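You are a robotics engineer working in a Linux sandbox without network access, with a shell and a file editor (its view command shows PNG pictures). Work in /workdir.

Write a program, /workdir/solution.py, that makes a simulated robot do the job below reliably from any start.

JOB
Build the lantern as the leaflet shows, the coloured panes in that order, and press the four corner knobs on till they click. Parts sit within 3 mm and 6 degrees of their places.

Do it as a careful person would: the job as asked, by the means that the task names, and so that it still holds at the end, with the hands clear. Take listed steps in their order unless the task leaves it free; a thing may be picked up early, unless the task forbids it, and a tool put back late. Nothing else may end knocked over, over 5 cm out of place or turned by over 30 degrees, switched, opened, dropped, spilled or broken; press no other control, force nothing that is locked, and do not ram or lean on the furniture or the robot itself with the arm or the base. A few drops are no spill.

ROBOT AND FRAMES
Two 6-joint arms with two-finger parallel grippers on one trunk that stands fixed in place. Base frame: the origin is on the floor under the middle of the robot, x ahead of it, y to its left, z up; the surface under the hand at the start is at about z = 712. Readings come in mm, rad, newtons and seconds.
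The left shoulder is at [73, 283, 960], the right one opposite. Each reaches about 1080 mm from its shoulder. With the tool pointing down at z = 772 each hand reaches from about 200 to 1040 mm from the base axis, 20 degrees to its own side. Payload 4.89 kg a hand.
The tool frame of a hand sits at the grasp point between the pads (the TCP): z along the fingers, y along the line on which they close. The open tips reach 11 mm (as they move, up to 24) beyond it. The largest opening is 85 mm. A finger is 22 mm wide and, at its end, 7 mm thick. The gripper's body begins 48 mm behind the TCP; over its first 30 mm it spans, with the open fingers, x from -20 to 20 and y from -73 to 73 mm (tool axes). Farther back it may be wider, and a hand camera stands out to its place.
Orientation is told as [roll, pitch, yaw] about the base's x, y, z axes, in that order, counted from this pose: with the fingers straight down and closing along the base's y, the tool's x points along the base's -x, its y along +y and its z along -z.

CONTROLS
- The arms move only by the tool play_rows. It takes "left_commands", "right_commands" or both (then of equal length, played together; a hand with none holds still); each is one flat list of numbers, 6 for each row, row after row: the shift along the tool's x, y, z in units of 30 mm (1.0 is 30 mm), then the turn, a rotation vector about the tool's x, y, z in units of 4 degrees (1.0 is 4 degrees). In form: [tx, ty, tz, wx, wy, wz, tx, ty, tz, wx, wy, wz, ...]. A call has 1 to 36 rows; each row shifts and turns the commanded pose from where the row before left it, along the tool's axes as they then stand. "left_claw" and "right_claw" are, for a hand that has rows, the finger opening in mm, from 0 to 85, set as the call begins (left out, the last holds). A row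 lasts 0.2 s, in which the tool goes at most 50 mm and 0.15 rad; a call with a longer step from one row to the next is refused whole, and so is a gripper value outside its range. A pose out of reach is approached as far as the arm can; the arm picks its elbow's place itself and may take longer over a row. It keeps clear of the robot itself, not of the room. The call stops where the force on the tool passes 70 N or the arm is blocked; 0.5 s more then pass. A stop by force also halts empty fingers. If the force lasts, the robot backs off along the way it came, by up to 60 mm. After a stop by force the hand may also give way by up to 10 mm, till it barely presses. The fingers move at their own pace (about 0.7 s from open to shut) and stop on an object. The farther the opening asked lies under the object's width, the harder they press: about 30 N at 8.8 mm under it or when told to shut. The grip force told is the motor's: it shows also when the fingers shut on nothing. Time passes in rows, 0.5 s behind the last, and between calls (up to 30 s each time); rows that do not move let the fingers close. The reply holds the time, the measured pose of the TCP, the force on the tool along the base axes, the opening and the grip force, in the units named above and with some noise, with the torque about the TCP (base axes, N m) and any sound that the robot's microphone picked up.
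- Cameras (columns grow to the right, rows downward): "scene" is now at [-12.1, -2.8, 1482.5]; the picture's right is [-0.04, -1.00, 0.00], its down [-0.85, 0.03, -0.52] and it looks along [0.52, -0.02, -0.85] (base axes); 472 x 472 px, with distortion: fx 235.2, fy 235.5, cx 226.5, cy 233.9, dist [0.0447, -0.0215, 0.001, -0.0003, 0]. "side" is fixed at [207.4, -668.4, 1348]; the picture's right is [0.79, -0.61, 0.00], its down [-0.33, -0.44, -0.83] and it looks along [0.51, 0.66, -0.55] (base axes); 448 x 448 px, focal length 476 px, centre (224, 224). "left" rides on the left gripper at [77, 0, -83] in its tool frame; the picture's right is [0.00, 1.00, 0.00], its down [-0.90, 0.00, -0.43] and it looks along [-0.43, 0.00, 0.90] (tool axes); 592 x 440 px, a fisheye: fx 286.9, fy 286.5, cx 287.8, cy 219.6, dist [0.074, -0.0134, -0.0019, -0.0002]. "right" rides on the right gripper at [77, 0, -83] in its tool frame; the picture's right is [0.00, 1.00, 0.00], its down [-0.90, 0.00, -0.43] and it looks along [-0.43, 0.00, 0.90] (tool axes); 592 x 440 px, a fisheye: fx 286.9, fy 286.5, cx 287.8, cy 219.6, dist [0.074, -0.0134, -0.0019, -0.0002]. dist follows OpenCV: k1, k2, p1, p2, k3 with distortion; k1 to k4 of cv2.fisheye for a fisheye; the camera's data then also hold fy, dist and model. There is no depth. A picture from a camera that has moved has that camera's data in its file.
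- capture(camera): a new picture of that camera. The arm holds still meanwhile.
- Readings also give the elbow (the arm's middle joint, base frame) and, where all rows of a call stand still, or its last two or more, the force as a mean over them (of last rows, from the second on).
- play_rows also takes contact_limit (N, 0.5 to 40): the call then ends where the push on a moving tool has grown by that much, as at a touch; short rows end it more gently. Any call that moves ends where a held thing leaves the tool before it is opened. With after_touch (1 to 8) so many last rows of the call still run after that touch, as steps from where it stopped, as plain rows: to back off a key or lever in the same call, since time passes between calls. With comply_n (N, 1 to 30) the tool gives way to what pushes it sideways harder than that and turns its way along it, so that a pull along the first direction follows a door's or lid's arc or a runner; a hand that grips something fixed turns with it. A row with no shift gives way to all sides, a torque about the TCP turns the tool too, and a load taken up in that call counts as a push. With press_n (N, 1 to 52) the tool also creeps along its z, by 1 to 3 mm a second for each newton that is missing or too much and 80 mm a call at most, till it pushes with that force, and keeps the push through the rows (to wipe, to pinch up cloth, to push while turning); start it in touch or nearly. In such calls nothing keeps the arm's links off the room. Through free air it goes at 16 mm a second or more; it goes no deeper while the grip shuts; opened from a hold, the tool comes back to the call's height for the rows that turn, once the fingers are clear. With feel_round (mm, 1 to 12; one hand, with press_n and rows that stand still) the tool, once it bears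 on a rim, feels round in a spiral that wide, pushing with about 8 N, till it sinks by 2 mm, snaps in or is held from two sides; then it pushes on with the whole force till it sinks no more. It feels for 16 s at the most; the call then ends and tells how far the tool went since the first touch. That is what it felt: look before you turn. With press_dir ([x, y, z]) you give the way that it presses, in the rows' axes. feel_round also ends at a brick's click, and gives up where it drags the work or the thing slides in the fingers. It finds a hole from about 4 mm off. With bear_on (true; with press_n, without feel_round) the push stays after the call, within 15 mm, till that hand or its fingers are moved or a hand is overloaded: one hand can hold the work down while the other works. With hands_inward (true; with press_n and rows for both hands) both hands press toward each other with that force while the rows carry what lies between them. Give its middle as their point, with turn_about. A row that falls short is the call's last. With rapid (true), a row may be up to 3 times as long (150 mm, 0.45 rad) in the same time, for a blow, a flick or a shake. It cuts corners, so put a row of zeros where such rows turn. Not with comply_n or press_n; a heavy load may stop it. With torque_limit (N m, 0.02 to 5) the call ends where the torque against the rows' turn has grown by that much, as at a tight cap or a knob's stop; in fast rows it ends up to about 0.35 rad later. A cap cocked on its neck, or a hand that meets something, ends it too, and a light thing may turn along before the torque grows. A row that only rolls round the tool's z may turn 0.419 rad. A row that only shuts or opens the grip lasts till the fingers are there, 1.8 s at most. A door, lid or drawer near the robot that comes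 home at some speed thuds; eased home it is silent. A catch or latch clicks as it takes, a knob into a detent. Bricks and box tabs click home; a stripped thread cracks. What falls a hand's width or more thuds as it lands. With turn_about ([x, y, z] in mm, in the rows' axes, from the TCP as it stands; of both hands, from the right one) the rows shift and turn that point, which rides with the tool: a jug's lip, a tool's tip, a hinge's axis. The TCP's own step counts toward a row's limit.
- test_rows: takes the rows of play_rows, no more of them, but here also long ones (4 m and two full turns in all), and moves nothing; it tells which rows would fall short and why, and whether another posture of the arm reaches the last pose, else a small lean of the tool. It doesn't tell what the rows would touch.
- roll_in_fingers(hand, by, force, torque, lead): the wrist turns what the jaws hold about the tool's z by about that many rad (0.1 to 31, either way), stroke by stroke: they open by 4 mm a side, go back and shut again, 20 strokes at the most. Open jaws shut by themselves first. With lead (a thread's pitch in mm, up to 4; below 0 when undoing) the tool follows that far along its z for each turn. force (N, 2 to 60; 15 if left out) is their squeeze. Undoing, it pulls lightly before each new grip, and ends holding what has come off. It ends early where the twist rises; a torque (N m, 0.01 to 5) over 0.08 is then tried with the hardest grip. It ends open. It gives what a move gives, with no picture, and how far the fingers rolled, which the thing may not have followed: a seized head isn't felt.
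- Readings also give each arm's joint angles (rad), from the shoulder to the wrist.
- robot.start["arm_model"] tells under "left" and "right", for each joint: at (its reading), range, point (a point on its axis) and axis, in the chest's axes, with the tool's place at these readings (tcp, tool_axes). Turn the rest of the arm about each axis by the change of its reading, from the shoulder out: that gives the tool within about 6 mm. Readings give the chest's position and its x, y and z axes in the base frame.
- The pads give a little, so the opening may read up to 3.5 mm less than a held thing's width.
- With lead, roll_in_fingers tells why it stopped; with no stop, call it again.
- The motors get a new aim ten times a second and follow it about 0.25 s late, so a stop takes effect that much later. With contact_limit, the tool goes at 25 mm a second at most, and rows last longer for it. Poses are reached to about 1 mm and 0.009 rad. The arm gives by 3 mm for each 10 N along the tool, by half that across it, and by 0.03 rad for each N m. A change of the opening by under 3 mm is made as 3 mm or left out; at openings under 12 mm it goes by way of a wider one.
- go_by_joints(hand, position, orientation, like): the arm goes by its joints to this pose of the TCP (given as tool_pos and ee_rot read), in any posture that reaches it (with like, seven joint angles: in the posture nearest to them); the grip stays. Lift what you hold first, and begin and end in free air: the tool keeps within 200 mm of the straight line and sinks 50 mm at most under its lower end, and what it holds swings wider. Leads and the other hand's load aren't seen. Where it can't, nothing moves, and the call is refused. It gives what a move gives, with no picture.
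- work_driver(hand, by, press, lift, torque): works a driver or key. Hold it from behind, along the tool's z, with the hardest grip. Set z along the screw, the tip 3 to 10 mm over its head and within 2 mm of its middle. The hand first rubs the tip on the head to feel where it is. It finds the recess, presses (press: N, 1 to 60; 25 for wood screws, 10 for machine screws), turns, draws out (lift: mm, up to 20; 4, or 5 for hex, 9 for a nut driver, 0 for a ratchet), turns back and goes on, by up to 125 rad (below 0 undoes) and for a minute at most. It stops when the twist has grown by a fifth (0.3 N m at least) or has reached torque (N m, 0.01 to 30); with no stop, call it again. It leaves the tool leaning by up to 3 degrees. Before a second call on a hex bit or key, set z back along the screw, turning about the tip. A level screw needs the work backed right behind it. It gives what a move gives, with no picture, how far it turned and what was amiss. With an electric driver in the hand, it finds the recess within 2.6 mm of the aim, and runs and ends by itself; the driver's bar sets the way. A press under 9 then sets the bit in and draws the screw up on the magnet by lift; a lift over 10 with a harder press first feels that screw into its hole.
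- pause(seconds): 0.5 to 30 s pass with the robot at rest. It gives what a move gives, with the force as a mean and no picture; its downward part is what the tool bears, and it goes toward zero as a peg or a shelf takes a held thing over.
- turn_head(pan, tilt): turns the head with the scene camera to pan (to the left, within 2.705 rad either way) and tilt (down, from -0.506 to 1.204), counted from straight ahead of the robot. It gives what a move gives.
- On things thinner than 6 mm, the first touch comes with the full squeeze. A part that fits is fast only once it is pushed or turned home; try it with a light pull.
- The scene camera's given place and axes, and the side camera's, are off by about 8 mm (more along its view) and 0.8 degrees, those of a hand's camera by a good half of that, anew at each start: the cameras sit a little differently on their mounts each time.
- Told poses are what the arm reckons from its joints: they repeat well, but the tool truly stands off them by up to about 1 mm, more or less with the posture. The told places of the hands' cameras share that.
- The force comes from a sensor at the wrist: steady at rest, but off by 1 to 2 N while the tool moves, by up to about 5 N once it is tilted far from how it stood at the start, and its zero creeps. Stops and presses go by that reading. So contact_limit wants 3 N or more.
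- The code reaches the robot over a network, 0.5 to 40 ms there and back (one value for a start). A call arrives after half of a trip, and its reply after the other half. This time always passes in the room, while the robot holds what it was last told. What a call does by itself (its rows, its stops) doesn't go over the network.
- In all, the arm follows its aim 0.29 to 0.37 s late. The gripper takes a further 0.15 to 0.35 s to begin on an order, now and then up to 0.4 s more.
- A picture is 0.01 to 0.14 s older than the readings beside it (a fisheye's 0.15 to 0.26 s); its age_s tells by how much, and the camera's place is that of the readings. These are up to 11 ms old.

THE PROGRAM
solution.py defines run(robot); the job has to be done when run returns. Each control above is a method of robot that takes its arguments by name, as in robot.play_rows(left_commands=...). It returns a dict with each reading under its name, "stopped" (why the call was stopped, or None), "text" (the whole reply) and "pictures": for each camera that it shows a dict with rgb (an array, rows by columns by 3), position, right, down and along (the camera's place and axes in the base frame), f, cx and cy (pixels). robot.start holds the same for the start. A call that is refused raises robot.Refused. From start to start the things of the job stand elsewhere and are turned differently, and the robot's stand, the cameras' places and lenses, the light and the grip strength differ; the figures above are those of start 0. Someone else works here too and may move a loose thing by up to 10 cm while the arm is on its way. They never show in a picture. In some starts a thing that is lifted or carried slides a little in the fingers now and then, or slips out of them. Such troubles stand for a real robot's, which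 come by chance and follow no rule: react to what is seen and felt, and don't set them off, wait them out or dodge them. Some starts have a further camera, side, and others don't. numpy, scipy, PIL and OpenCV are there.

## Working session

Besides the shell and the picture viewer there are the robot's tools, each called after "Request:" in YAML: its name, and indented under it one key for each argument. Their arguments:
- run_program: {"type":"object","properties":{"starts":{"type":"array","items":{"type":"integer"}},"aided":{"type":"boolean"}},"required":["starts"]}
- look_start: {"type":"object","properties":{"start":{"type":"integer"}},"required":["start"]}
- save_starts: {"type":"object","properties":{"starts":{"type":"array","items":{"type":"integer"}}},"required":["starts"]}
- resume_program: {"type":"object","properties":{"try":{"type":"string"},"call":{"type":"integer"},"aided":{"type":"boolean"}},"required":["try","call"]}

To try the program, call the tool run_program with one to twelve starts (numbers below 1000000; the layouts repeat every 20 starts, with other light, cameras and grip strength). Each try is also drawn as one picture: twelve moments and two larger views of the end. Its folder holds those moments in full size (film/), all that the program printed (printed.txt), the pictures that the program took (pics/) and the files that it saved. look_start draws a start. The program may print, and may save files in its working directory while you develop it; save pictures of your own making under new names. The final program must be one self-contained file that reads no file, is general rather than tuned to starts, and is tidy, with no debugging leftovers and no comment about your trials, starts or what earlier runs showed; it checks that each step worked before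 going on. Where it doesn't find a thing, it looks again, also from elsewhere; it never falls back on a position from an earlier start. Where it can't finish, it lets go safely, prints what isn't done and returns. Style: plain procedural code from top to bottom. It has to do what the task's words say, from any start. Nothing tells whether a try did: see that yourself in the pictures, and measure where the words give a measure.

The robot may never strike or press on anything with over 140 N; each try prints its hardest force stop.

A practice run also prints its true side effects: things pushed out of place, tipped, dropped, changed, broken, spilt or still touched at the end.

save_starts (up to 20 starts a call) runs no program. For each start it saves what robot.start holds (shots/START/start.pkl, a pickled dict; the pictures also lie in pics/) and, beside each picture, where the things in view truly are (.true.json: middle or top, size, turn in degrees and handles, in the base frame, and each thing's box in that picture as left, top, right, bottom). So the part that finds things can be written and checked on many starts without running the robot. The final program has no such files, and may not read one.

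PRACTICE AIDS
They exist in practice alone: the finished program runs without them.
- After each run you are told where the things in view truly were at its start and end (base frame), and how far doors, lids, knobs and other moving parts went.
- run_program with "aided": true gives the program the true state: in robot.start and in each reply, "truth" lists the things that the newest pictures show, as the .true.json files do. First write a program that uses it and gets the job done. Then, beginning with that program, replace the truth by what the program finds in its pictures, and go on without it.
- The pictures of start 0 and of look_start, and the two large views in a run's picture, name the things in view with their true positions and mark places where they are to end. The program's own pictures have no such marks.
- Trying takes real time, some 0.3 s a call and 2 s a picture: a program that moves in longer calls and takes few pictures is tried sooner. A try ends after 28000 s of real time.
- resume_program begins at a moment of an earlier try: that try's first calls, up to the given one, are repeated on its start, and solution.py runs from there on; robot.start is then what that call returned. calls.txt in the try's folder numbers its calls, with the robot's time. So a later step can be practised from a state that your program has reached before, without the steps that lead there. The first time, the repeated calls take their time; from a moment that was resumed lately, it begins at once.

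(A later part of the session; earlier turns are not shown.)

```bash
cd /workdir; cat src/50_find.py src/55_plan.py
```

```text
# ---------------------------------------------------------------- finding the parts

# Ranges of log(red / green), log(blue / green) and log(green), all relative to the purple board.
TINTS = {
    "board": ((-0.09, 0.08), (-0.13, 0.12), (-0.8, 0.7)),
    "base": ((0.15, 0.32), (-0.66, -0.33), (-0.6, 0.35)),
    "frame": ((0.12, 0.32), (-0.64, -0.30), (-0.6, 0.35)),
    "post": ((0.05, 0.28), (-0.85, -0.56), (-0.9, 1.0)),
    "knob": ((-0.08, 0.32), (-1.6, -0.74), (-0.9, 1.5)),
    "light": ((-0.22, -0.03), (-0.40, -0.14), (0.45, 2.0)),
    "roof": ((0.29, 0.70), (-1.3, -0.52), (-0.8, 1.5)),
    "red pane": ((0.62, 3.0), (-0.7, 0.3), (-1.8, 1.0)),
    "green pane": ((-3.0, -0.4), (-1.3, -0.45), (-0.8, 1.5)),
    "blue pane": ((-3.0, -0.2), (0.14, 2.0), (-1.2, 1.2)),
    "yellow pane": ((-0.05, 0.26), (-3.0, -1.05), (-0.2, 1.5)),
}

# foot: its origin's height above the board; heights and share: where and how surely its colour shows from above;
# size: its length; core: points inside it that have its colour.
Looks = namedtuple("Looks", "foot heights share size core")
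LOOKS = {
    "base": Looks(16, (16,), 0.6, 130, block((-36, -26, 26, 36), (-36, -18, 0, 18, 36), (0,))),
    "frame": Looks(8, (17,), 0.5, 120, square(36, 9) + square(54, 9) + circle(40, 9, count=12)),
    "post": Looks(12, (22, 34, 50, 80), 0.8, 18, block((-5, 5), (-5, 5), (15, 30, 45, 60, 75, 88))),
    "pane": Looks(0, (25, 75), 0.6, 85, block((-34, -26, 26, 34), (0,), (28, 45, 62, 80))),
    "roof": Looks(6, (14, 20), 0.5, 66, circle(26, 7, count=12) + circle(18, 14, count=12)),
    "light": Looks(0, (10, 17), 0.5, 38, circle(13, 17, count=12) + circle(10, 12, count=6)),
    "knob": Looks(0, (6, 12), 0.4, 17, circle(5, 11, count=8) + circle(3, 14, count=4)),
}
KIT = {"base": 1, "frame": 1, "blue pane": 1, "green pane": 1, "yellow pane": 1, "red pane": 1,
       "post": 4, "roof": 1, "light": 1, "knob": 4}
CELL = 2.0


def tint(view, name):
    """A mask of the pixels that have a part's colour."""
    if view.hues is None:
        logs = np.log(cv2.GaussianBlur(view.image, (0, 0), 0.9) + 4)
        red, green, blue = logs.transpose(2, 0, 1)
        purple = ((red + blue) / 2 - green > 0.1) & (np.abs(blue - red - 0.06) < 0.2) & (green > 3.5)
        if purple.sum() > 3000:
            world.board_colour[view.hand] = np.median(logs[purple], axis=0)
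        red, green, blue = (logs - world.board_colour.get(view.hand, np.log([94, 82, 100]))).transpose(2, 0, 1)
        view.hues = np.dstack([red - green, blue - green, green])
    low, high = np.array(TINTS[name]).T
    return np.all((view.hues > low) & (view.hues < high), axis=2).astype(np.float32)


def tint_share(views, part, others=()):
    """How much of what should be seen of a part has its colour."""
    hits = []
    for view in views:
        spots = carry(place_in(view, part), LOOKS[part.kind].core)
        spots = spots[in_sight(view, spots, None, [other for other in others if other is not part])]
        if len(spots):
            hits.extend(sample(tint(view, part.name), project(view, spots)[None])[0])
    return float(np.sum(hits)) / max(len(hits), 6)


def free_of_fingers(view):
    mask = np.ones(view.rgb.shape[:2], np.float32)
    for piece in view.fingers:
        hull = cv2.convexHull(project(view, carry(view.tool, piece.corners)).astype(np.int32))
        cv2.fillConvexPoly(mask, hull, 0)
    return mask


def patches(views, name, heights, area, share=0.6):
    """Rectangles round the places above which the pictures show a colour, the largest first.

    The area to search and each rectangle are a pose with the half sizes along its x and y.
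    """
    place, half = area
    cells = np.stack(np.meshgrid(*(np.arange(-h, h, CELL) for h in half), [0.0], indexing="ij"), -1)[:, :, 0]
    grid = carry(at_height(place, BOARD_Z), cells)
    hits, seen = 0.0, 0.0
    for view in views:
        mask, free = tint(view, name), free_of_fingers(view)
        for height in heights:
            spots = grid + (0, 0, height)
            pixels = project(view, spots)
            weight = sample(free, pixels) * in_picture(view, pixels) * unit(eye(view)[:3, 3] - spots)[..., 2] ** 3
            hits, seen = hits + weight * sample(mask, pixels), seen + weight
    blobs = (cv2.blur(hits / (seen + 0.01 * len(heights)), (3, 3)) > share).astype(np.uint8)
    blobs = cv2.morphologyEx(blobs, cv2.MORPH_CLOSE, np.ones((3, 3), np.uint8))
    found = []
    for contour in sorted(cv2.findContours(blobs, cv2.RETR_EXTERNAL, cv2.CHAIN_APPROX_SIMPLE)[0], key=cv2.contourArea, reverse=True):
        corners = cv2.boxPoints(cv2.minAreaRect(contour))[:, ::-1] * CELL - half
        short, long = sorted((corners[1] - corners[0], corners[2] - corners[1]), key=np.linalg.norm)
        middle = place @ pose((*corners.mean(axis=0), 0), np.degrees(np.arctan2(long[1], long[0])))
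        found.append((at_height(middle, BOARD_Z), (np.linalg.norm([long, short], axis=1) + CELL) / 2))
    return found


def turn_to_grooves(views, post):
    """Turns a post's pose by quarter turns until its grooves lie where the pictures show dark stripes."""
    faces = [post.pose @ pose(yaw=quarter) for quarter in (0, 90, 180, 270)]
    striped = []
    for face in faces:
        marks = []
        for view in views:
            spots = carry(face, block((-9.1,), (-5.5, 0, 5.5), range(8, 90, 6)))
            seen = in_sight(view, spots, post, world.parts).reshape(3, -1).all(axis=0)
            left, middle, right = np.log(sample(view.image, project(view, spots)[None]).sum(axis=2) + 12).reshape(3, -1)
            breadth = np.linalg.norm(np.subtract(*project(view, carry(face, [(-9, -9, 50), (-9, 9, 50)]))))
            if seen.sum() > 3 and breadth > 6:
                marks.append(min(breadth / 12, 1) * np.clip(np.median((np.minimum(left, right) - middle)[seen]) - 0.05, -0.08, 0.12))
        striped.append(sum(marks))
    post.pose = faces[int(np.argmax(striped + np.roll(striped, -1)))]
    note('grooves', np.round(striped, 2))


def evidence(views, part):
    """How surely the pictures show a part at its pose, from edges and colour; about 0.3 and up is there."""
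    return match(views, part, world.parts) * min(1.0, tint_share(views, part, world.parts) / 0.45)


def home_in(views, part, reach):
    """Finds a part that lies within some reach of its pose; returns the evidence."""
    start, step = part.pose, max(1.5, reach / 9)
    lifts = (-6, -3, 0) if part.kind in ("knob", "light", "roof") else (0,)
    turns = range(0, 90, 6) if part.kind == "roof" else (0,)
    best_pose(views, part, [start @ pose(yaw=turn) for turn in turns],
              shifts(spread_of(reach, step), spread_of(reach, step), lifts), world.parts)
    tilt = {"light": 12, "roof": 8, "knob": 3, "pane": 2}.get(part.kind, 1)
    fit(views, [loose([part], (5, 5, 2, tilt, tilt, 5))], world.parts)
    return evidence(views, part)


def find(views, name, area):
    """Adds to the known parts those of a name that are still missing and that the pictures show."""
    kind = name.split()[-1]
    foot, heights, share, size, core = LOOKS[kind]
    found = []
    for place, half in [patch for patch in patches(views, name, heights, area, share) if 0.3 < 2 * patch[1][0] / size < 3.2][:12]:
        yaw = yaw_of(place) if kind == "pane" else wrap(yaw_of(place if kind in ("base", "frame") else area[0]), 90)
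        part = new_part(name, pose(place[:3, 3] + (0, 0, foot), yaw))
        near = [view for view in views if in_sight(view, carry(part.pose, core)).mean() > 0.4]
        near = sorted(near, key=lambda view: np.linalg.norm(eye(view)[:3, 3] - part.pose[:3, 3]))[:3]
        if near:
            found.append((home_in(near, part, min(8 + abs(half[0] - size / 2), 26)), part))
    for score, part in sorted(found, key=lambda item: -item[0]):
        middle = carry(part.pose, [np.mean(core, axis=0)])
        taken = any(hidden(middle, middle[0] + (0, 0, 300), SHAPES[other.kind].solids, other.pose, 4)[0]
                    for other in world.parts if other.kind != "base" and not other.hand)
        if score > 0.27 and not taken and len(parts_named(name)) < KIT[name]:
            note('found', name, round(score, 2), P(part.pose))
            world.parts.append(part)


def parts_named(name):
    return [part for part in world.parts if part.name == name]


# ---------------------------------------------------------------- choosing hand, grasp and way

# centre: the point between the pads; depth: how far the tips may reach below it; width and opening of the jaws;
# turns about the part's z and pitches about the closing line that it may be taken at.
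Grip = namedtuple("Grip", "centre depths width opening turns pitches")
QUARTERS, ALL_ROUND = range(0, 360, 90), range(0, 360, 15)
GRIPS = {
    "post": Grip((0, 0, 76), (20,), 18.0, 38, QUARTERS, (0, 10, -10, 20, -20)),
    "pane": Grip((0, 0, 72), (18,), 3.0, 24, (0, 180), (0, 10, -10)),
    "frame": Grip((0, 44, 4.5), (10, 3.5), 32.0, 54, QUARTERS, (0,)),
    "light": Grip((0, 0, 12), (6,), 38.0, 58, ALL_ROUND, (0, 12, -12)),
    "knob": Grip((0, 0, 10.5), (8.5, 6), 19.0, 36, ALL_ROUND, (0, 12, -12, 24, -24)),
    "roof": Grip((0, 0, 43), (18.5,), 20.0, 44, ALL_ROUND, (0,)),
}
MAP_CORNER, MAP_CELLS = np.array([200.0, -850.0]), (500, 850)
TRAVEL_FLOOR = TABLE_Z + 75     # nothing travels level lower than this


def surface_points(corners, spacing=6.0):
    corners = np.array(corners, float)
    points = []
    for a, b, c in corners[ConvexHull(corners).simplices]:
        count = int(np.ceil(max(np.linalg.norm([a - b, b - c, c - a], axis=1)) / spacing))
        points += [a + ((b - a) * i + (c - a) * j) / count for i in range(count + 1) for j in range(count + 1 - i)]
    points = np.array(points)
    return points[np.unique(np.round(points / (0.7 * spacing)), axis=0, return_index=True)[1]].tolist() + corners.tolist()


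@lru_cache(maxsize=None)
def hand_points(*widths):
    """Points all over the hand at some openings, in the tool frame."""
    housing = [turned_solid([(41, -88), (41, -230)]), block((20, 99), (-17, 17), (-78, -122)),
               block((-58, -20), (-19, 19), (-78, -122)), block((-20, 20), (-40, 40), (-47, -60))]
    pieces = housing + [piece for width in widths for piece in gripper_solids(width)]
    return np.array([point for piece in pieces for point in surface_points(piece)])


@lru_cache(maxsize=None)
def part_points(kind):
    return np.array([point for piece in SHAPES[kind].solids for point in surface_points(piece.corners)])


def holder_of(part):
    """The stand, rails or stops that a part of the kit rests in at first."""
    place = at_height(upright(part.pose), BOARD_Z)
    if part.kind == "frame":
        place = pose(place[:3, 3], yaw_of(the("base").pose))
        return [carry(place, block((-62, 62), (26 * side, 34 * side), (0, 7.5))) for side in (1, -1)]
    sizes = {"post": (13, 13, 12), "pane": (36, 10, 19), "base": (72, 72, 12)}
    if part.kind not in sizes:
        return []
    x, y, z = sizes[part.kind]
    return [carry(place, block((-x, x), (-y, y), (0, z)))]


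def the(name):
    return parts_named(name)[0]


def height_maps(without=None):
    """The heights of all that stands on the table, widened by a small and by a comfortable margin."""
    board, half = world.board
    things = [carry(board, square(1, 0) * np.r_[half, 0])] + world.holders
    things += [carry(part.pose, piece.corners) for part in world.parts if part is not without and not part.hand
               for piece in SHAPES[part.kind].solids]
    heights = np.full(MAP_CELLS, TABLE_Z, np.float32)
    for corners in sorted(things, key=lambda corners: corners[:, 2].max()):
        hull = cv2.convexHull(np.round((corners[:, :2] - MAP_CORNER)[:, ::-1] / CELL * 16).astype(np.int32))
        cv2.fillConvexPoly(heights, hull, float(corners[:, 2].max()), shift=4)
    cells = np.dstack([*np.indices(MAP_CELLS) * CELL + MAP_CORNER[:, None, None], np.zeros(MAP_CELLS)])
    behind, aside, _ = carry(inverse(upright(the("base").pose)), cells).transpose(2, 0, 1)
    leaflet = np.where((behind > 100) & (np.abs(aside) < 214), np.minimum(TABLE_Z + 22 + 1.7 * (behind - 100), 990), 0)
    backing = np.where((behind > 125) & (np.abs(aside) < 240), np.minimum(TABLE_Z + 10 + 1.7 * (behind - 125), 990), 0)
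    wall = np.where(behind > 270, 1400, 0)
    heights = np.maximum.reduce([heights, leaflet, backing, wall]).astype(np.float32)
    return [cv2.dilate(heights, cv2.getStructuringElement(cv2.MORPH_ELLIPSE, (size, size))) for size in (3, 9)]


def headroom(heights, points):
    cells = np.clip(np.round((points[:, :2] - MAP_CORNER) / CELL).astype(int), 0, np.array(MAP_CELLS) - 1)
    return float(np.min(points[:, 2] - heights[cells[:, 0], cells[:, 1]]))


def effort(hand, tool, points, maps, rise):
    """How awkward a pose is for a hand that comes to it from above; infinite if it cannot be taken."""
    reach = stretch(hand, tool)
    if reach > MAX_STRETCH or stretch(hand, shifted(tool, z=rise)) > MAX_STRETCH + 8 or abs(yaw_of(tool)) > 150:
        return np.inf
    tight, roomy = (headroom(heights, carry(tool, points)) for heights in maps)
    if tight < 0.3:
        return np.inf
    return (0.15 * max(0, reach - 750) + 0.2 * tilt_of(tool @ TOOL_DOWN) + 4 * (roomy < 0.3)
            + 0.015 * abs(yaw_of(tool) - bearing(hand, tool[:3, 3])))


def grasps_of(kind):
    """Each way to take a part: its drawback, and the pad centre and the tool as poses in the part's frame."""
    grip = GRIPS[kind]
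    for turn, pitch, depth in itertools.product(grip.turns, grip.pitches, grip.depths):
        centre = pose(yaw=turn) @ pose(grip.centre, pitch=pitch) @ TOOL_DOWN
        aside = np.clip(pitch / 5, -6, 6) if kind in ("knob", "light") else 0
        beyond = min(depth, (depth - (11 - abs(aside)) * np.sin(np.radians(abs(pitch)))) / np.cos(np.radians(pitch)))
        yield grip.depths[0] - depth, centre, centre @ pose((aside, 0, beyond - fingertip(grip.width)))


def plan(part, goals, hands=HANDS):
    """The easiest hand, grasp and goal for bringing a part to one of some goals, or None."""
    maps, grip = height_maps(part), GRIPS[part.kind]
    points = hand_points(grip.width, grip.opening)
    rise = 135 if part.kind in ("post", "pane", "light", "frame") else 50
    options = [(drawback + effort(hand, part.pose @ tool, points, maps, 130), hand, centre, tool)
               for drawback, centre, tool in grasps_of(part.kind) for hand in hands]
    best = SimpleNamespace(cost=np.inf)
    for cost, hand, centre, tool in sorted(options, key=lambda option: option[0]):
        for index, goal in enumerate(goals if cost < best.cost else ()):
            total = cost + effort(hand, goal @ tool, points, maps, rise)
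            if total < best.cost:
                best = SimpleNamespace(cost=total, hand=hand, centre=centre, tool=tool, goal=index)
    return best if best.cost < np.inf else None


def held_by(hand):
    return next((part for part in world.parts if part.hand == hand), None)


def travel(hand, goal, claw=None):
    """Goes straight up, across above everything in the way, and straight down to a pose."""
    start, load = world.aim[hand], held_by(hand)
    points = hand_points(round(width_of(hand)), round(width_of(hand) if claw is None else claw))
    if load:
        points = np.vstack([points, carry(load.pose, part_points(load.kind))])
    heights = np.maximum(height_maps()[1] + 12, TRAVEL_FLOOR)
    level = max(start[2, 3], goal[2, 3])
    level -= min(0, *(headroom(heights, carry(tool, points)) for tool in path(at_height(start, level), at_height(goal, level), 8)))
    if level > start[2, 3] + 1 and not move(hand, at_height(start, level), 25):
        return False
    if level < goal[2, 3] + 1:
        return move(hand, goal, claw=claw, rest=1)
    return move(hand, at_height(goal, level), claw=claw) and move(hand, goal, 25, rest=1)


def park(hand):
    place = pose((450, 500 if hand == "left" else -500, 1000)) @ TOOL_DOWN
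    if apart(world.aim[hand], place) > 5:
        travel(hand, place)


def call_up(hand):
    """Makes room for a hand."""
    park("right" if hand == "left" else "left")


def viewpoint(hand, target, yaw, height, lean=0.0, towards=0.0, ahead=20.0):
    """A tool pose at a height from which the camera sees a target, `ahead` degrees off the fingers' line."""
    tool = pose(yaw=towards, pitch=-lean) @ pose(yaw=yaw - towards) @ TOOL_DOWN
    camera = carry(tool, world.mount[hand][:3, 3])
    ray = tool[:3, :3] @ (-np.sin(np.radians(ahead)), 0, np.cos(np.radians(ahead)))
    tool[:3, 3] = target - camera + ray * (height + camera[2] - target[2]) / ray[2]
    return tool


def look_at(hand, target, yaw, height, lean=0.0, towards=None, ahead=20.0, claw=85):
    """A picture of a target, with the hand leaning outwards as far as its reach needs; None if it cannot."""
    towards = bearing(hand, target) if towards is None else towards
    for more in (0, 8, 16, 24, 32):
        tool = viewpoint(hand, target, yaw, height, lean + more, towards, ahead)
        if stretch(hand, tool) < MAX_STRETCH:
            call_up(hand)
            return look(hand) if travel(hand, tool, claw) else None
    return None
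```

```bash
cd /workdir; cat src/60_survey.py src/70_handle.py src/80_steps.py; cat dev/hook.py dev/build.sh
```

```text
# ---------------------------------------------------------------- getting to know the table

def begin(robot):
    world.robot, world.reply, world.parts, world.holders = robot, robot.start, [], []
    world.aim, world.shoulder, world.told_mount, world.mount, world.board_colour = {}, {}, {}, {}, {}
    for hand in HANDS:
        world.aim[hand] = tool_of(hand)
        world.shoulder[hand] = np.add(robot.start["chest position"], robot.start["arm_model"][hand]["point"][0])
        world.told_mount[hand] = inverse(tool_of(hand)) @ camera_pose(robot.start["pictures"][hand])
        world.mount[hand] = world.told_mount[hand]


def find_board(views):
    found = patches(views, "board", (0,), (pose((650, 0, 0)), np.array([400, 750])))
    if found and found[0][1][0] > 250 and found[0][1][1] > 80:
        world.board = found[0]
        return True
    return False


def work_area():
    """The board and a wide margin round it, short of the leaflet behind."""
    board, half = world.board
    return pose(board[:3, 3] - (60, 0, 0), wrap(yaw_of(board), 90)), half[::-1] + (100, 160)


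def overview(back=20.0):
    """Pictures of the whole board from high up, two by each hand."""
    board, half = world.board
    views = []
    for hand, aside in (("left", 0.4), ("right", -0.68), ("left", 0.92), ("right", -0.13)):
        place = pose(board[:3, 3] + (-back, aside * half[0], 0)) @ TOOL_DOWN
        if move(hand, at_height(place, 1000), claw=85, rest=1):
            views.append(look(hand))
    return views


def calibrate(hand, far_views):
    """Finds how the camera really sits on the hand, from pictures of the base at different attitudes."""
    base = the("base")
    ahead = bearing(hand, base.pose[:3, 3])
    stances = ((0, 0, ahead), (ahead + 70, 12, ahead), (ahead, 22, ahead + 60), (ahead, 22, ahead - 60), (ahead - 70, 12, ahead))
    views = [look_at(hand, base.pose[:3, 3], yaw, 875, lean, towards, 22) for yaw, lean, towards in stances]
    views, seen = [view for view in views if view], []
    for view in views:
        guess = new_part("base", base.pose)
        best_pose([view], guess, [base.pose], shifts(spread_of(20, 2), spread_of(20, 2), spread_of(16, 4)))
        fit([view], [loose([guess], (10, 10, 10, 2, 2, 3))])
        if match([view], guess) > 0.5:
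            seen.append((view, inverse(eye(view)) @ guess.pose))
    if len(seen) < 3:
        raise Unfinished(f"the {hand} camera could not be calibrated on the base")

    def disagreement(steps):
        place, mount = base.pose @ small_move(steps[:6]), world.told_mount[hand] @ small_move(steps[6:])
        gaps = [step_between(place, view.tool @ mount @ relative) * (1, 1, 1, 60, 60, 60) for view, relative in seen]
        return np.concatenate([*gaps, 0.3 * steps[6:] / MOUNT_SPREAD])

    steps = least_squares(disagreement, np.zeros(12), loss="soft_l1").x
    base.pose, world.mount[hand] = base.pose @ small_move(steps[:6]), world.told_mount[hand] @ small_move(steps[6:])
    views = [view for view, _ in seen] + [view for view in far_views if view.hand == hand]
    level = at_height(upright(base.pose), BOARD_Z + BASE_HEIGHT)
    fit(views, [loose([base], (5, 5, 1, 0.2, 0.2, 2), level)], spans=(5, 4, 3, 2, 2), mount_too=True)
    note('calibrated', hand, len(seen), D(world.told_mount[hand], world.mount[hand]), P(base.pose))
    return views[:1]


def survey():
    """Finds the board, calibrates both cameras on the base and finds every part."""
    views = [make_view(hand, world.robot.start["pictures"][hand]) for hand in HANDS]
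    for x in (None, 550, 700):
        for hand, y in (("left", 200), ("right", -300)) if x else ():
            move(hand, pose((x, y, 1050)) @ TOOL_DOWN, rest=1)
            views.append(look(hand))
        if find_board(views):
            break
    else:
        raise Unfinished("the board is not in sight")
    for back in (20, 90, -30):
        views += overview(back)
        find_board(views)
        find(views, "base", work_area())
        if parts_named("base"):
            break
    else:
        raise Unfinished("the lantern's base is not in sight")
    the("base").built = True
    for hand in HANDS[::-1]:
        views += calibrate(hand, views)
    find_board(views)
    for name in KIT:
        search(name, views)
    world.holders = [piece for part in world.parts for piece in holder_of(part)]


def search(name, views):
    board, half = world.board
    if len(parts_named(name)) < KIT[name]:
        find(views, name, (board, half - 8) if name == "post" else work_area())


# ---------------------------------------------------------------- taking and placing

def built_parts():
    return [part for part in world.parts if part.built]


def settle(hand, goal, point, tolerance=0.3):
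    """Nudges a hand until a point of the tool frame stands right above or below where a goal pose has it."""
    move(hand, goal, 5)
    for _ in range(4):
        miss = carry(goal, point) - carry(tool_of(hand), point)
        note('  settle', miss)
        if np.abs(miss[:2]).max() < tolerance:
            break
        move(hand, shifted(world.aim[hand], *miss[:2]), 5)


def measure_loose(views, part, reach):
    """Measures a part that is not yet built in; tells whether it is really there."""
    score = home_in(views, part, reach)
    if part.kind == "post":
        turn_to_grooves(views, part)
    note(' loose', part.name, round(score, 2), P(part.pose))
    if tilt_of(part.pose) < 4.5:
        part.pose = upright(part.pose)
    return score > 0.33


def measure_held(views, part, grasp):
    """Measures where a part sits in the fingers, after whatever sliding and turning; returns the evidence."""
    expected, others = part.pose, [other for other in world.parts if other is not part]
    pivot = grasp.centre
    turns = spread_of(12, 2) if part.kind == "roof" else (0,)
    swings = [pose(pitch=pitch) for pitch in spread_of(9, 1.5)]
    moves = np.array([pivot @ slide @ swing @ inverse(pivot) for slide in shifts(spread_of(2, 1), spread_of(1, 1), np.arange(-2, 19)) for swing in swings])
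    drift = np.linalg.norm(carry(pivot, np.zeros(3)) - (moves @ pivot)[:, :3, 3], axis=1) + np.array([tilt_of(m) for m in moves])
    results = []
    for turn in turns:
        part.pose = expected @ pose(yaw=turn)
        scores = edge_scores(views, part, moves) - 0.004 * drift
        results.append((scores.max(), part.pose @ moves[scores.argmax()]))
    part.pose = max(results, key=lambda result: result[0])[1]
    flat = part.kind in ("post", "pane", "frame")
    spread = (1.0, 1.0, 1.5, 0.5 if flat else 2, 1.5, 0.7 if flat else 4)
    fit(views, [loose([part], spread, pivot=pivot)], spans=(4, 3, 2, 2, 2))
    score = match(views, part) * min(1.0, tint_share(views, part) / 0.4)
    note(' held', part.name, round(score, 2), D(inverse(grasp.tool) @ pivot, part.pose @ pivot))
    return score


def measure_lantern(views, reach=0.0):
    """Measures the lantern as built so far, all in one."""
    parts = built_parts()
    before = parts[0].pose
    fit(views, [loose(parts, (1.0, 1.0, 0.7, 0.1, 0.1, 0.4))], world.parts, spans=(4, 3, 2, 2))
    note(' lantern', D(before, parts[0].pose), [round(match(views, part, world.parts), 2) for part in parts])


def take(part, goals):
    """Picks a part up in a way that suits one of the goals; returns the grasp, or None if it was not taken."""
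    grip = GRIPS[part.kind]
    for _ in range(3):
        grasp, planned_for = plan(part, goals), part.pose
        if grasp is None:
            return None
        hand = grasp.hand
        note('take', part.name, hand, round(grasp.cost, 1), P(part.pose @ grasp.tool @ TOOL_DOWN), '->', P(goals[grasp.goal] @ grasp.tool @ TOOL_DOWN))
        call_up(hand)
        if not travel(hand, shifted(part.pose @ grasp.tool, z=65), grip.opening):
            return None
        views = [look(hand)]
        if not measure_loose(views, part, 8):
            return None
        change = step_between(planned_for, part.pose)
        if np.linalg.norm(change[:3]) < 8 and np.linalg.norm(change[3:]) < np.radians(8):
            break
    move(hand, at_height(part.pose @ grasp.tool, world.aim[hand][2, 3]))
    if move(hand, shifted(part.pose @ grasp.tool, z=12), 5, rest=1, contact_limit=8):
        views.append(look(hand))
        if measure_loose(views, part, 3):
            settle(hand, shifted(part.pose @ grasp.tool, z=5), np.zeros(3), 0.5)
            if not move(hand, at_height(world.aim[hand], (part.pose @ grasp.tool)[2, 3]), 2, contact_limit=6):
                move(hand, shifted(world.aim[hand], z=1))
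            before = inverse(tool_of(hand)) @ part.pose
            width = set_claw(hand, 36 if part.kind == "light" else 0, 4)
            note(' gripped', width, world.reply[hand + "_finger_force"], force_on(hand), D(inverse(grasp.tool) @ grasp.centre, before @ grasp.centre))
            if abs(width - grip.width) < 2.5:
                slip = step_between(inverse(grasp.tool) @ grasp.centre, before @ grasp.centre)
                part.hand = hand
                part.pose = inverse(grasp.tool) @ grasp.centre @ pose((slip[0], 0, slip[2])) @ inverse(grasp.centre)
                move(hand, shifted(world.aim[hand], z=26), 4)
                return grasp
            set_claw(hand, grip.opening)
    move(hand, shifted(world.aim[hand], z=65), 20)
    return None


def feel_in(hand, part, goal, entry, play):
    """Lowers a held part until it has entered its seat, trying the likeliest places round the measured one."""
    offsets = np.dstack(np.meshgrid(*[spread_of(3, 0.1)] * 2, indexing="ij"))
    distance = np.linalg.norm(offsets, axis=2)
    belief = np.exp(-0.5 * (distance / 0.5) ** 2) + 0.05 * np.exp(-0.5 * (distance / 1.2) ** 2)
    for attempt in range(14):
        chance = cv2.GaussianBlur(belief, (0, 0), 7 * play)
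        offset = offsets[np.unravel_index(chance.argmax(), chance.shape)]
        settle(hand, shifted(goal, *offset, entry + 2.5) @ inverse(part.pose), part.pose[:3, 3])
        free = move(hand, shifted(world.aim[hand], z=-6.5), 0.8, contact_limit=4)
        reached = (tool_of(hand) @ part.pose)[:3, 3] - goal[:3, 3]
        note('  probe', offset, free, reached - (0, 0, entry), force_on(hand), D(goal, tool_of(hand) @ part.pose)[3:])
        if reached[2] < entry - 2.5:
            return True
        belief *= 1 - 0.8 * np.exp(-(np.abs(offsets - reached[:2]).max(axis=2) / play) ** 4)
        move(hand, shifted(world.aim[hand], z=2.5), 5)
    return False


def let_go(hand, part):
    part.pose, part.hand = tool_of(hand) @ part.pose, None
    set_claw(hand, GRIPS[part.kind].opening)
    move(hand, shifted(world.aim[hand], z=50), 15, rest=1)


def install(part, seats, entry, play):
    """Takes a part and puts it on one of its seats, which are poses in the frame of the base."""
    base = the("base")
    grasp = take(part, [base.pose @ seat for seat in seats])
    if grasp is None:
        raise Unfinished("not taken " + part.name)
    hand, seat = grasp.hand, seats[grasp.goal]
    travel(hand, shifted(base.pose @ seat @ grasp.tool, z=entry + 20))
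    views = [look(hand)]
    measure_held(views, part, grasp)
    measure_lantern(views)
    keep(part.name + '_a', views[0])
    move(hand, shifted(base.pose @ seat @ inverse(part.pose), z=entry + 5), 10, rest=1, contact_limit=6)
    views = [look(hand)]
    measure_held(views, part, grasp)
    measure_lantern(views)
    keep(part.name + '_b', views[0])
    goal = base.pose @ seat
    if not feel_in(hand, part, goal, entry, play):
        raise Unfinished("not in " + part.name)
    left = (tool_of(hand) @ part.pose)[2, 3] - goal[2, 3]
    if left > 6:
        move(hand, shifted(world.aim[hand], z=4 - left), 4, contact_limit=8)
    left = (tool_of(hand) @ part.pose)[2, 3] - goal[2, 3]
    free = move(hand, shifted(world.aim[hand], z=-left - 2.5), 1, contact_limit=5)
    note(' seated', free, D(goal, tool_of(hand) @ part.pose), force_on(hand), world.reply.get('sound'))
    let_go(hand, part)
    part.pose, part.built = goal, True
    view = look(hand)
    fit([view], [loose([part], (1, 1, 1, 1, 1, 2))], world.parts)
    note(' check', round(evidence([view], part), 2), D(goal, part.pose))
    keep(part.name + '_c', view)
    part.pose = goal


# ---------------------------------------------------------------- the leaflet's steps

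def read_grooves():
    """A close look at the posts from both sides, to see which way their grooves face."""
    posts = parts_named("post")
    middle = np.mean([post.pose[:3, 3] for post in posts], axis=0) + (0, 0, 50)
    hand = min(HANDS, key=lambda hand: np.linalg.norm(middle - world.shoulder[hand]))
    views = [look_at(hand, middle + (0, aside, 0), 0, 885, ahead=24) for aside in (70, -70)]
    for post in posts:
        for _ in range(2):
            measure_loose([view for view in views if view], post, 5)


def stand_posts():
    seats = [pose((x, y, 0), 90 * quarter) for quarter, (x, y) in enumerate(CORNERS)]
    read_grooves()
    while seats:
        posts = [post for post in parts_named("post") if not post.built]
        plans = [[plan(post, [the("base").pose @ seat]) for seat in seats] for post in posts]
        costs = np.array([[option.cost if option else 1e3 for option in row] for row in plans])
        pairs = list(zip(*linear_sum_assignment(costs)))
        post, seat = max(pairs, key=lambda pair: seats[pair[1]][0, 3] - 0.1 * posts[pair[0]].pose[0, 3])
        install(posts[post], [seats.pop(seat)], TENON, 0.5)


def turns_of(seat, turns):
    return [seat @ pose(yaw=turn) for turn in turns]


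PANES = (("blue pane", 0), ("green pane", -90), ("yellow pane", 180), ("red pane", 90))


def build():
    stand_posts()
    mark('posts')
    install(the("light"), turns_of(pose((0, 0, -4)), ALL_ROUND), 4, 1.2)
    mark('light')
    for name, side in PANES:
        install(the(name), turns_of(pose(yaw=side) @ pose((0, CORNER, 0)), (0, 180)), POST_HEIGHT, 0.6)
    mark('panes')
    install(the("frame"), turns_of(pose((0, 0, POST_HEIGHT)), QUARTERS), 16, 1.8)
    mark('frame')


def run(robot):
    begin(robot)
    survey()
    mark('survey')
    build()

# ---- dev hooks
import pickle, os, time, traceback
np.set_printoptions(precision=2,suppress=True,linewidth=200)
LOG=open('log.txt','w')
CALLS=[0]
def note(*a):
    print(f"[{CALLS[0]}]",*[round(float(x),2) if isinstance(x,(float,np.floating)) else [round(float(y),2) for y in x] if isinstance(x,list) and x and isinstance(x[0],(float,np.floating)) else x for x in a],file=LOG,flush=True)
def P(T):
    r,p,y=Rotation.from_matrix(T[:3,:3]).as_euler('xyz',degrees=True); return np.round(np.r_[T[:3,3],r,p,y],1)
def D(a,b):
    s=step_between(a,b); return np.round(np.r_[s[:3],np.degrees(s[3:])],2)
def state(): return {k:v for k,v in vars(world).items() if k not in('robot','reply')}
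def keep(name,view):
    v=SimpleNamespace(**{**vars(view),'image':None,'flow':None,'hues':None})
    pickle.dump((v,state()),open(f"k{CALLS[0]:03d}_{name.replace(' ','_')}.pkl",'wb'))
def mark(name):
    note('MARK',name,'t',world.reply['t'],'cpu',round(time.process_time()))
    pickle.dump(state(),open(f'state_{name}.pkl','wb'))
class Spy:
    def __init__(s,r): s.r=r; s.start=r.start; s.Refused=r.Refused
    def __getattr__(s,n):
        f=getattr(s.r,n)
        def g(**k):
            CALLS[0]+=1
            o=f(**k)
            extra={a:b for a,b in o.items() if a not in s.start and not any(w in a for w in('joints allow','mean force','mean torque','stopped','text'))}
            if n!='capture' and (extra or (o['stopped'] and 'contact_limit' not in k)): note('  !!',str(o['stopped'])[:150],str(extra)[:200])
            return o
        return g
_run=run
def run(robot):
    robot=Spy(robot)
    if 'RESUME' in globals():
        world.robot,world.reply=robot,robot.start
        vars(world).update(pickle.loads(RESUME)); CALLS[0]=RESUME_CALL
        resumed()
    else: _run(robot)
#!/bin/bash
cd /workdir; cat src/[0-9]*.py "$@" > solution.py; python3 -m py_compile solution.py && wc -l solution.py
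```

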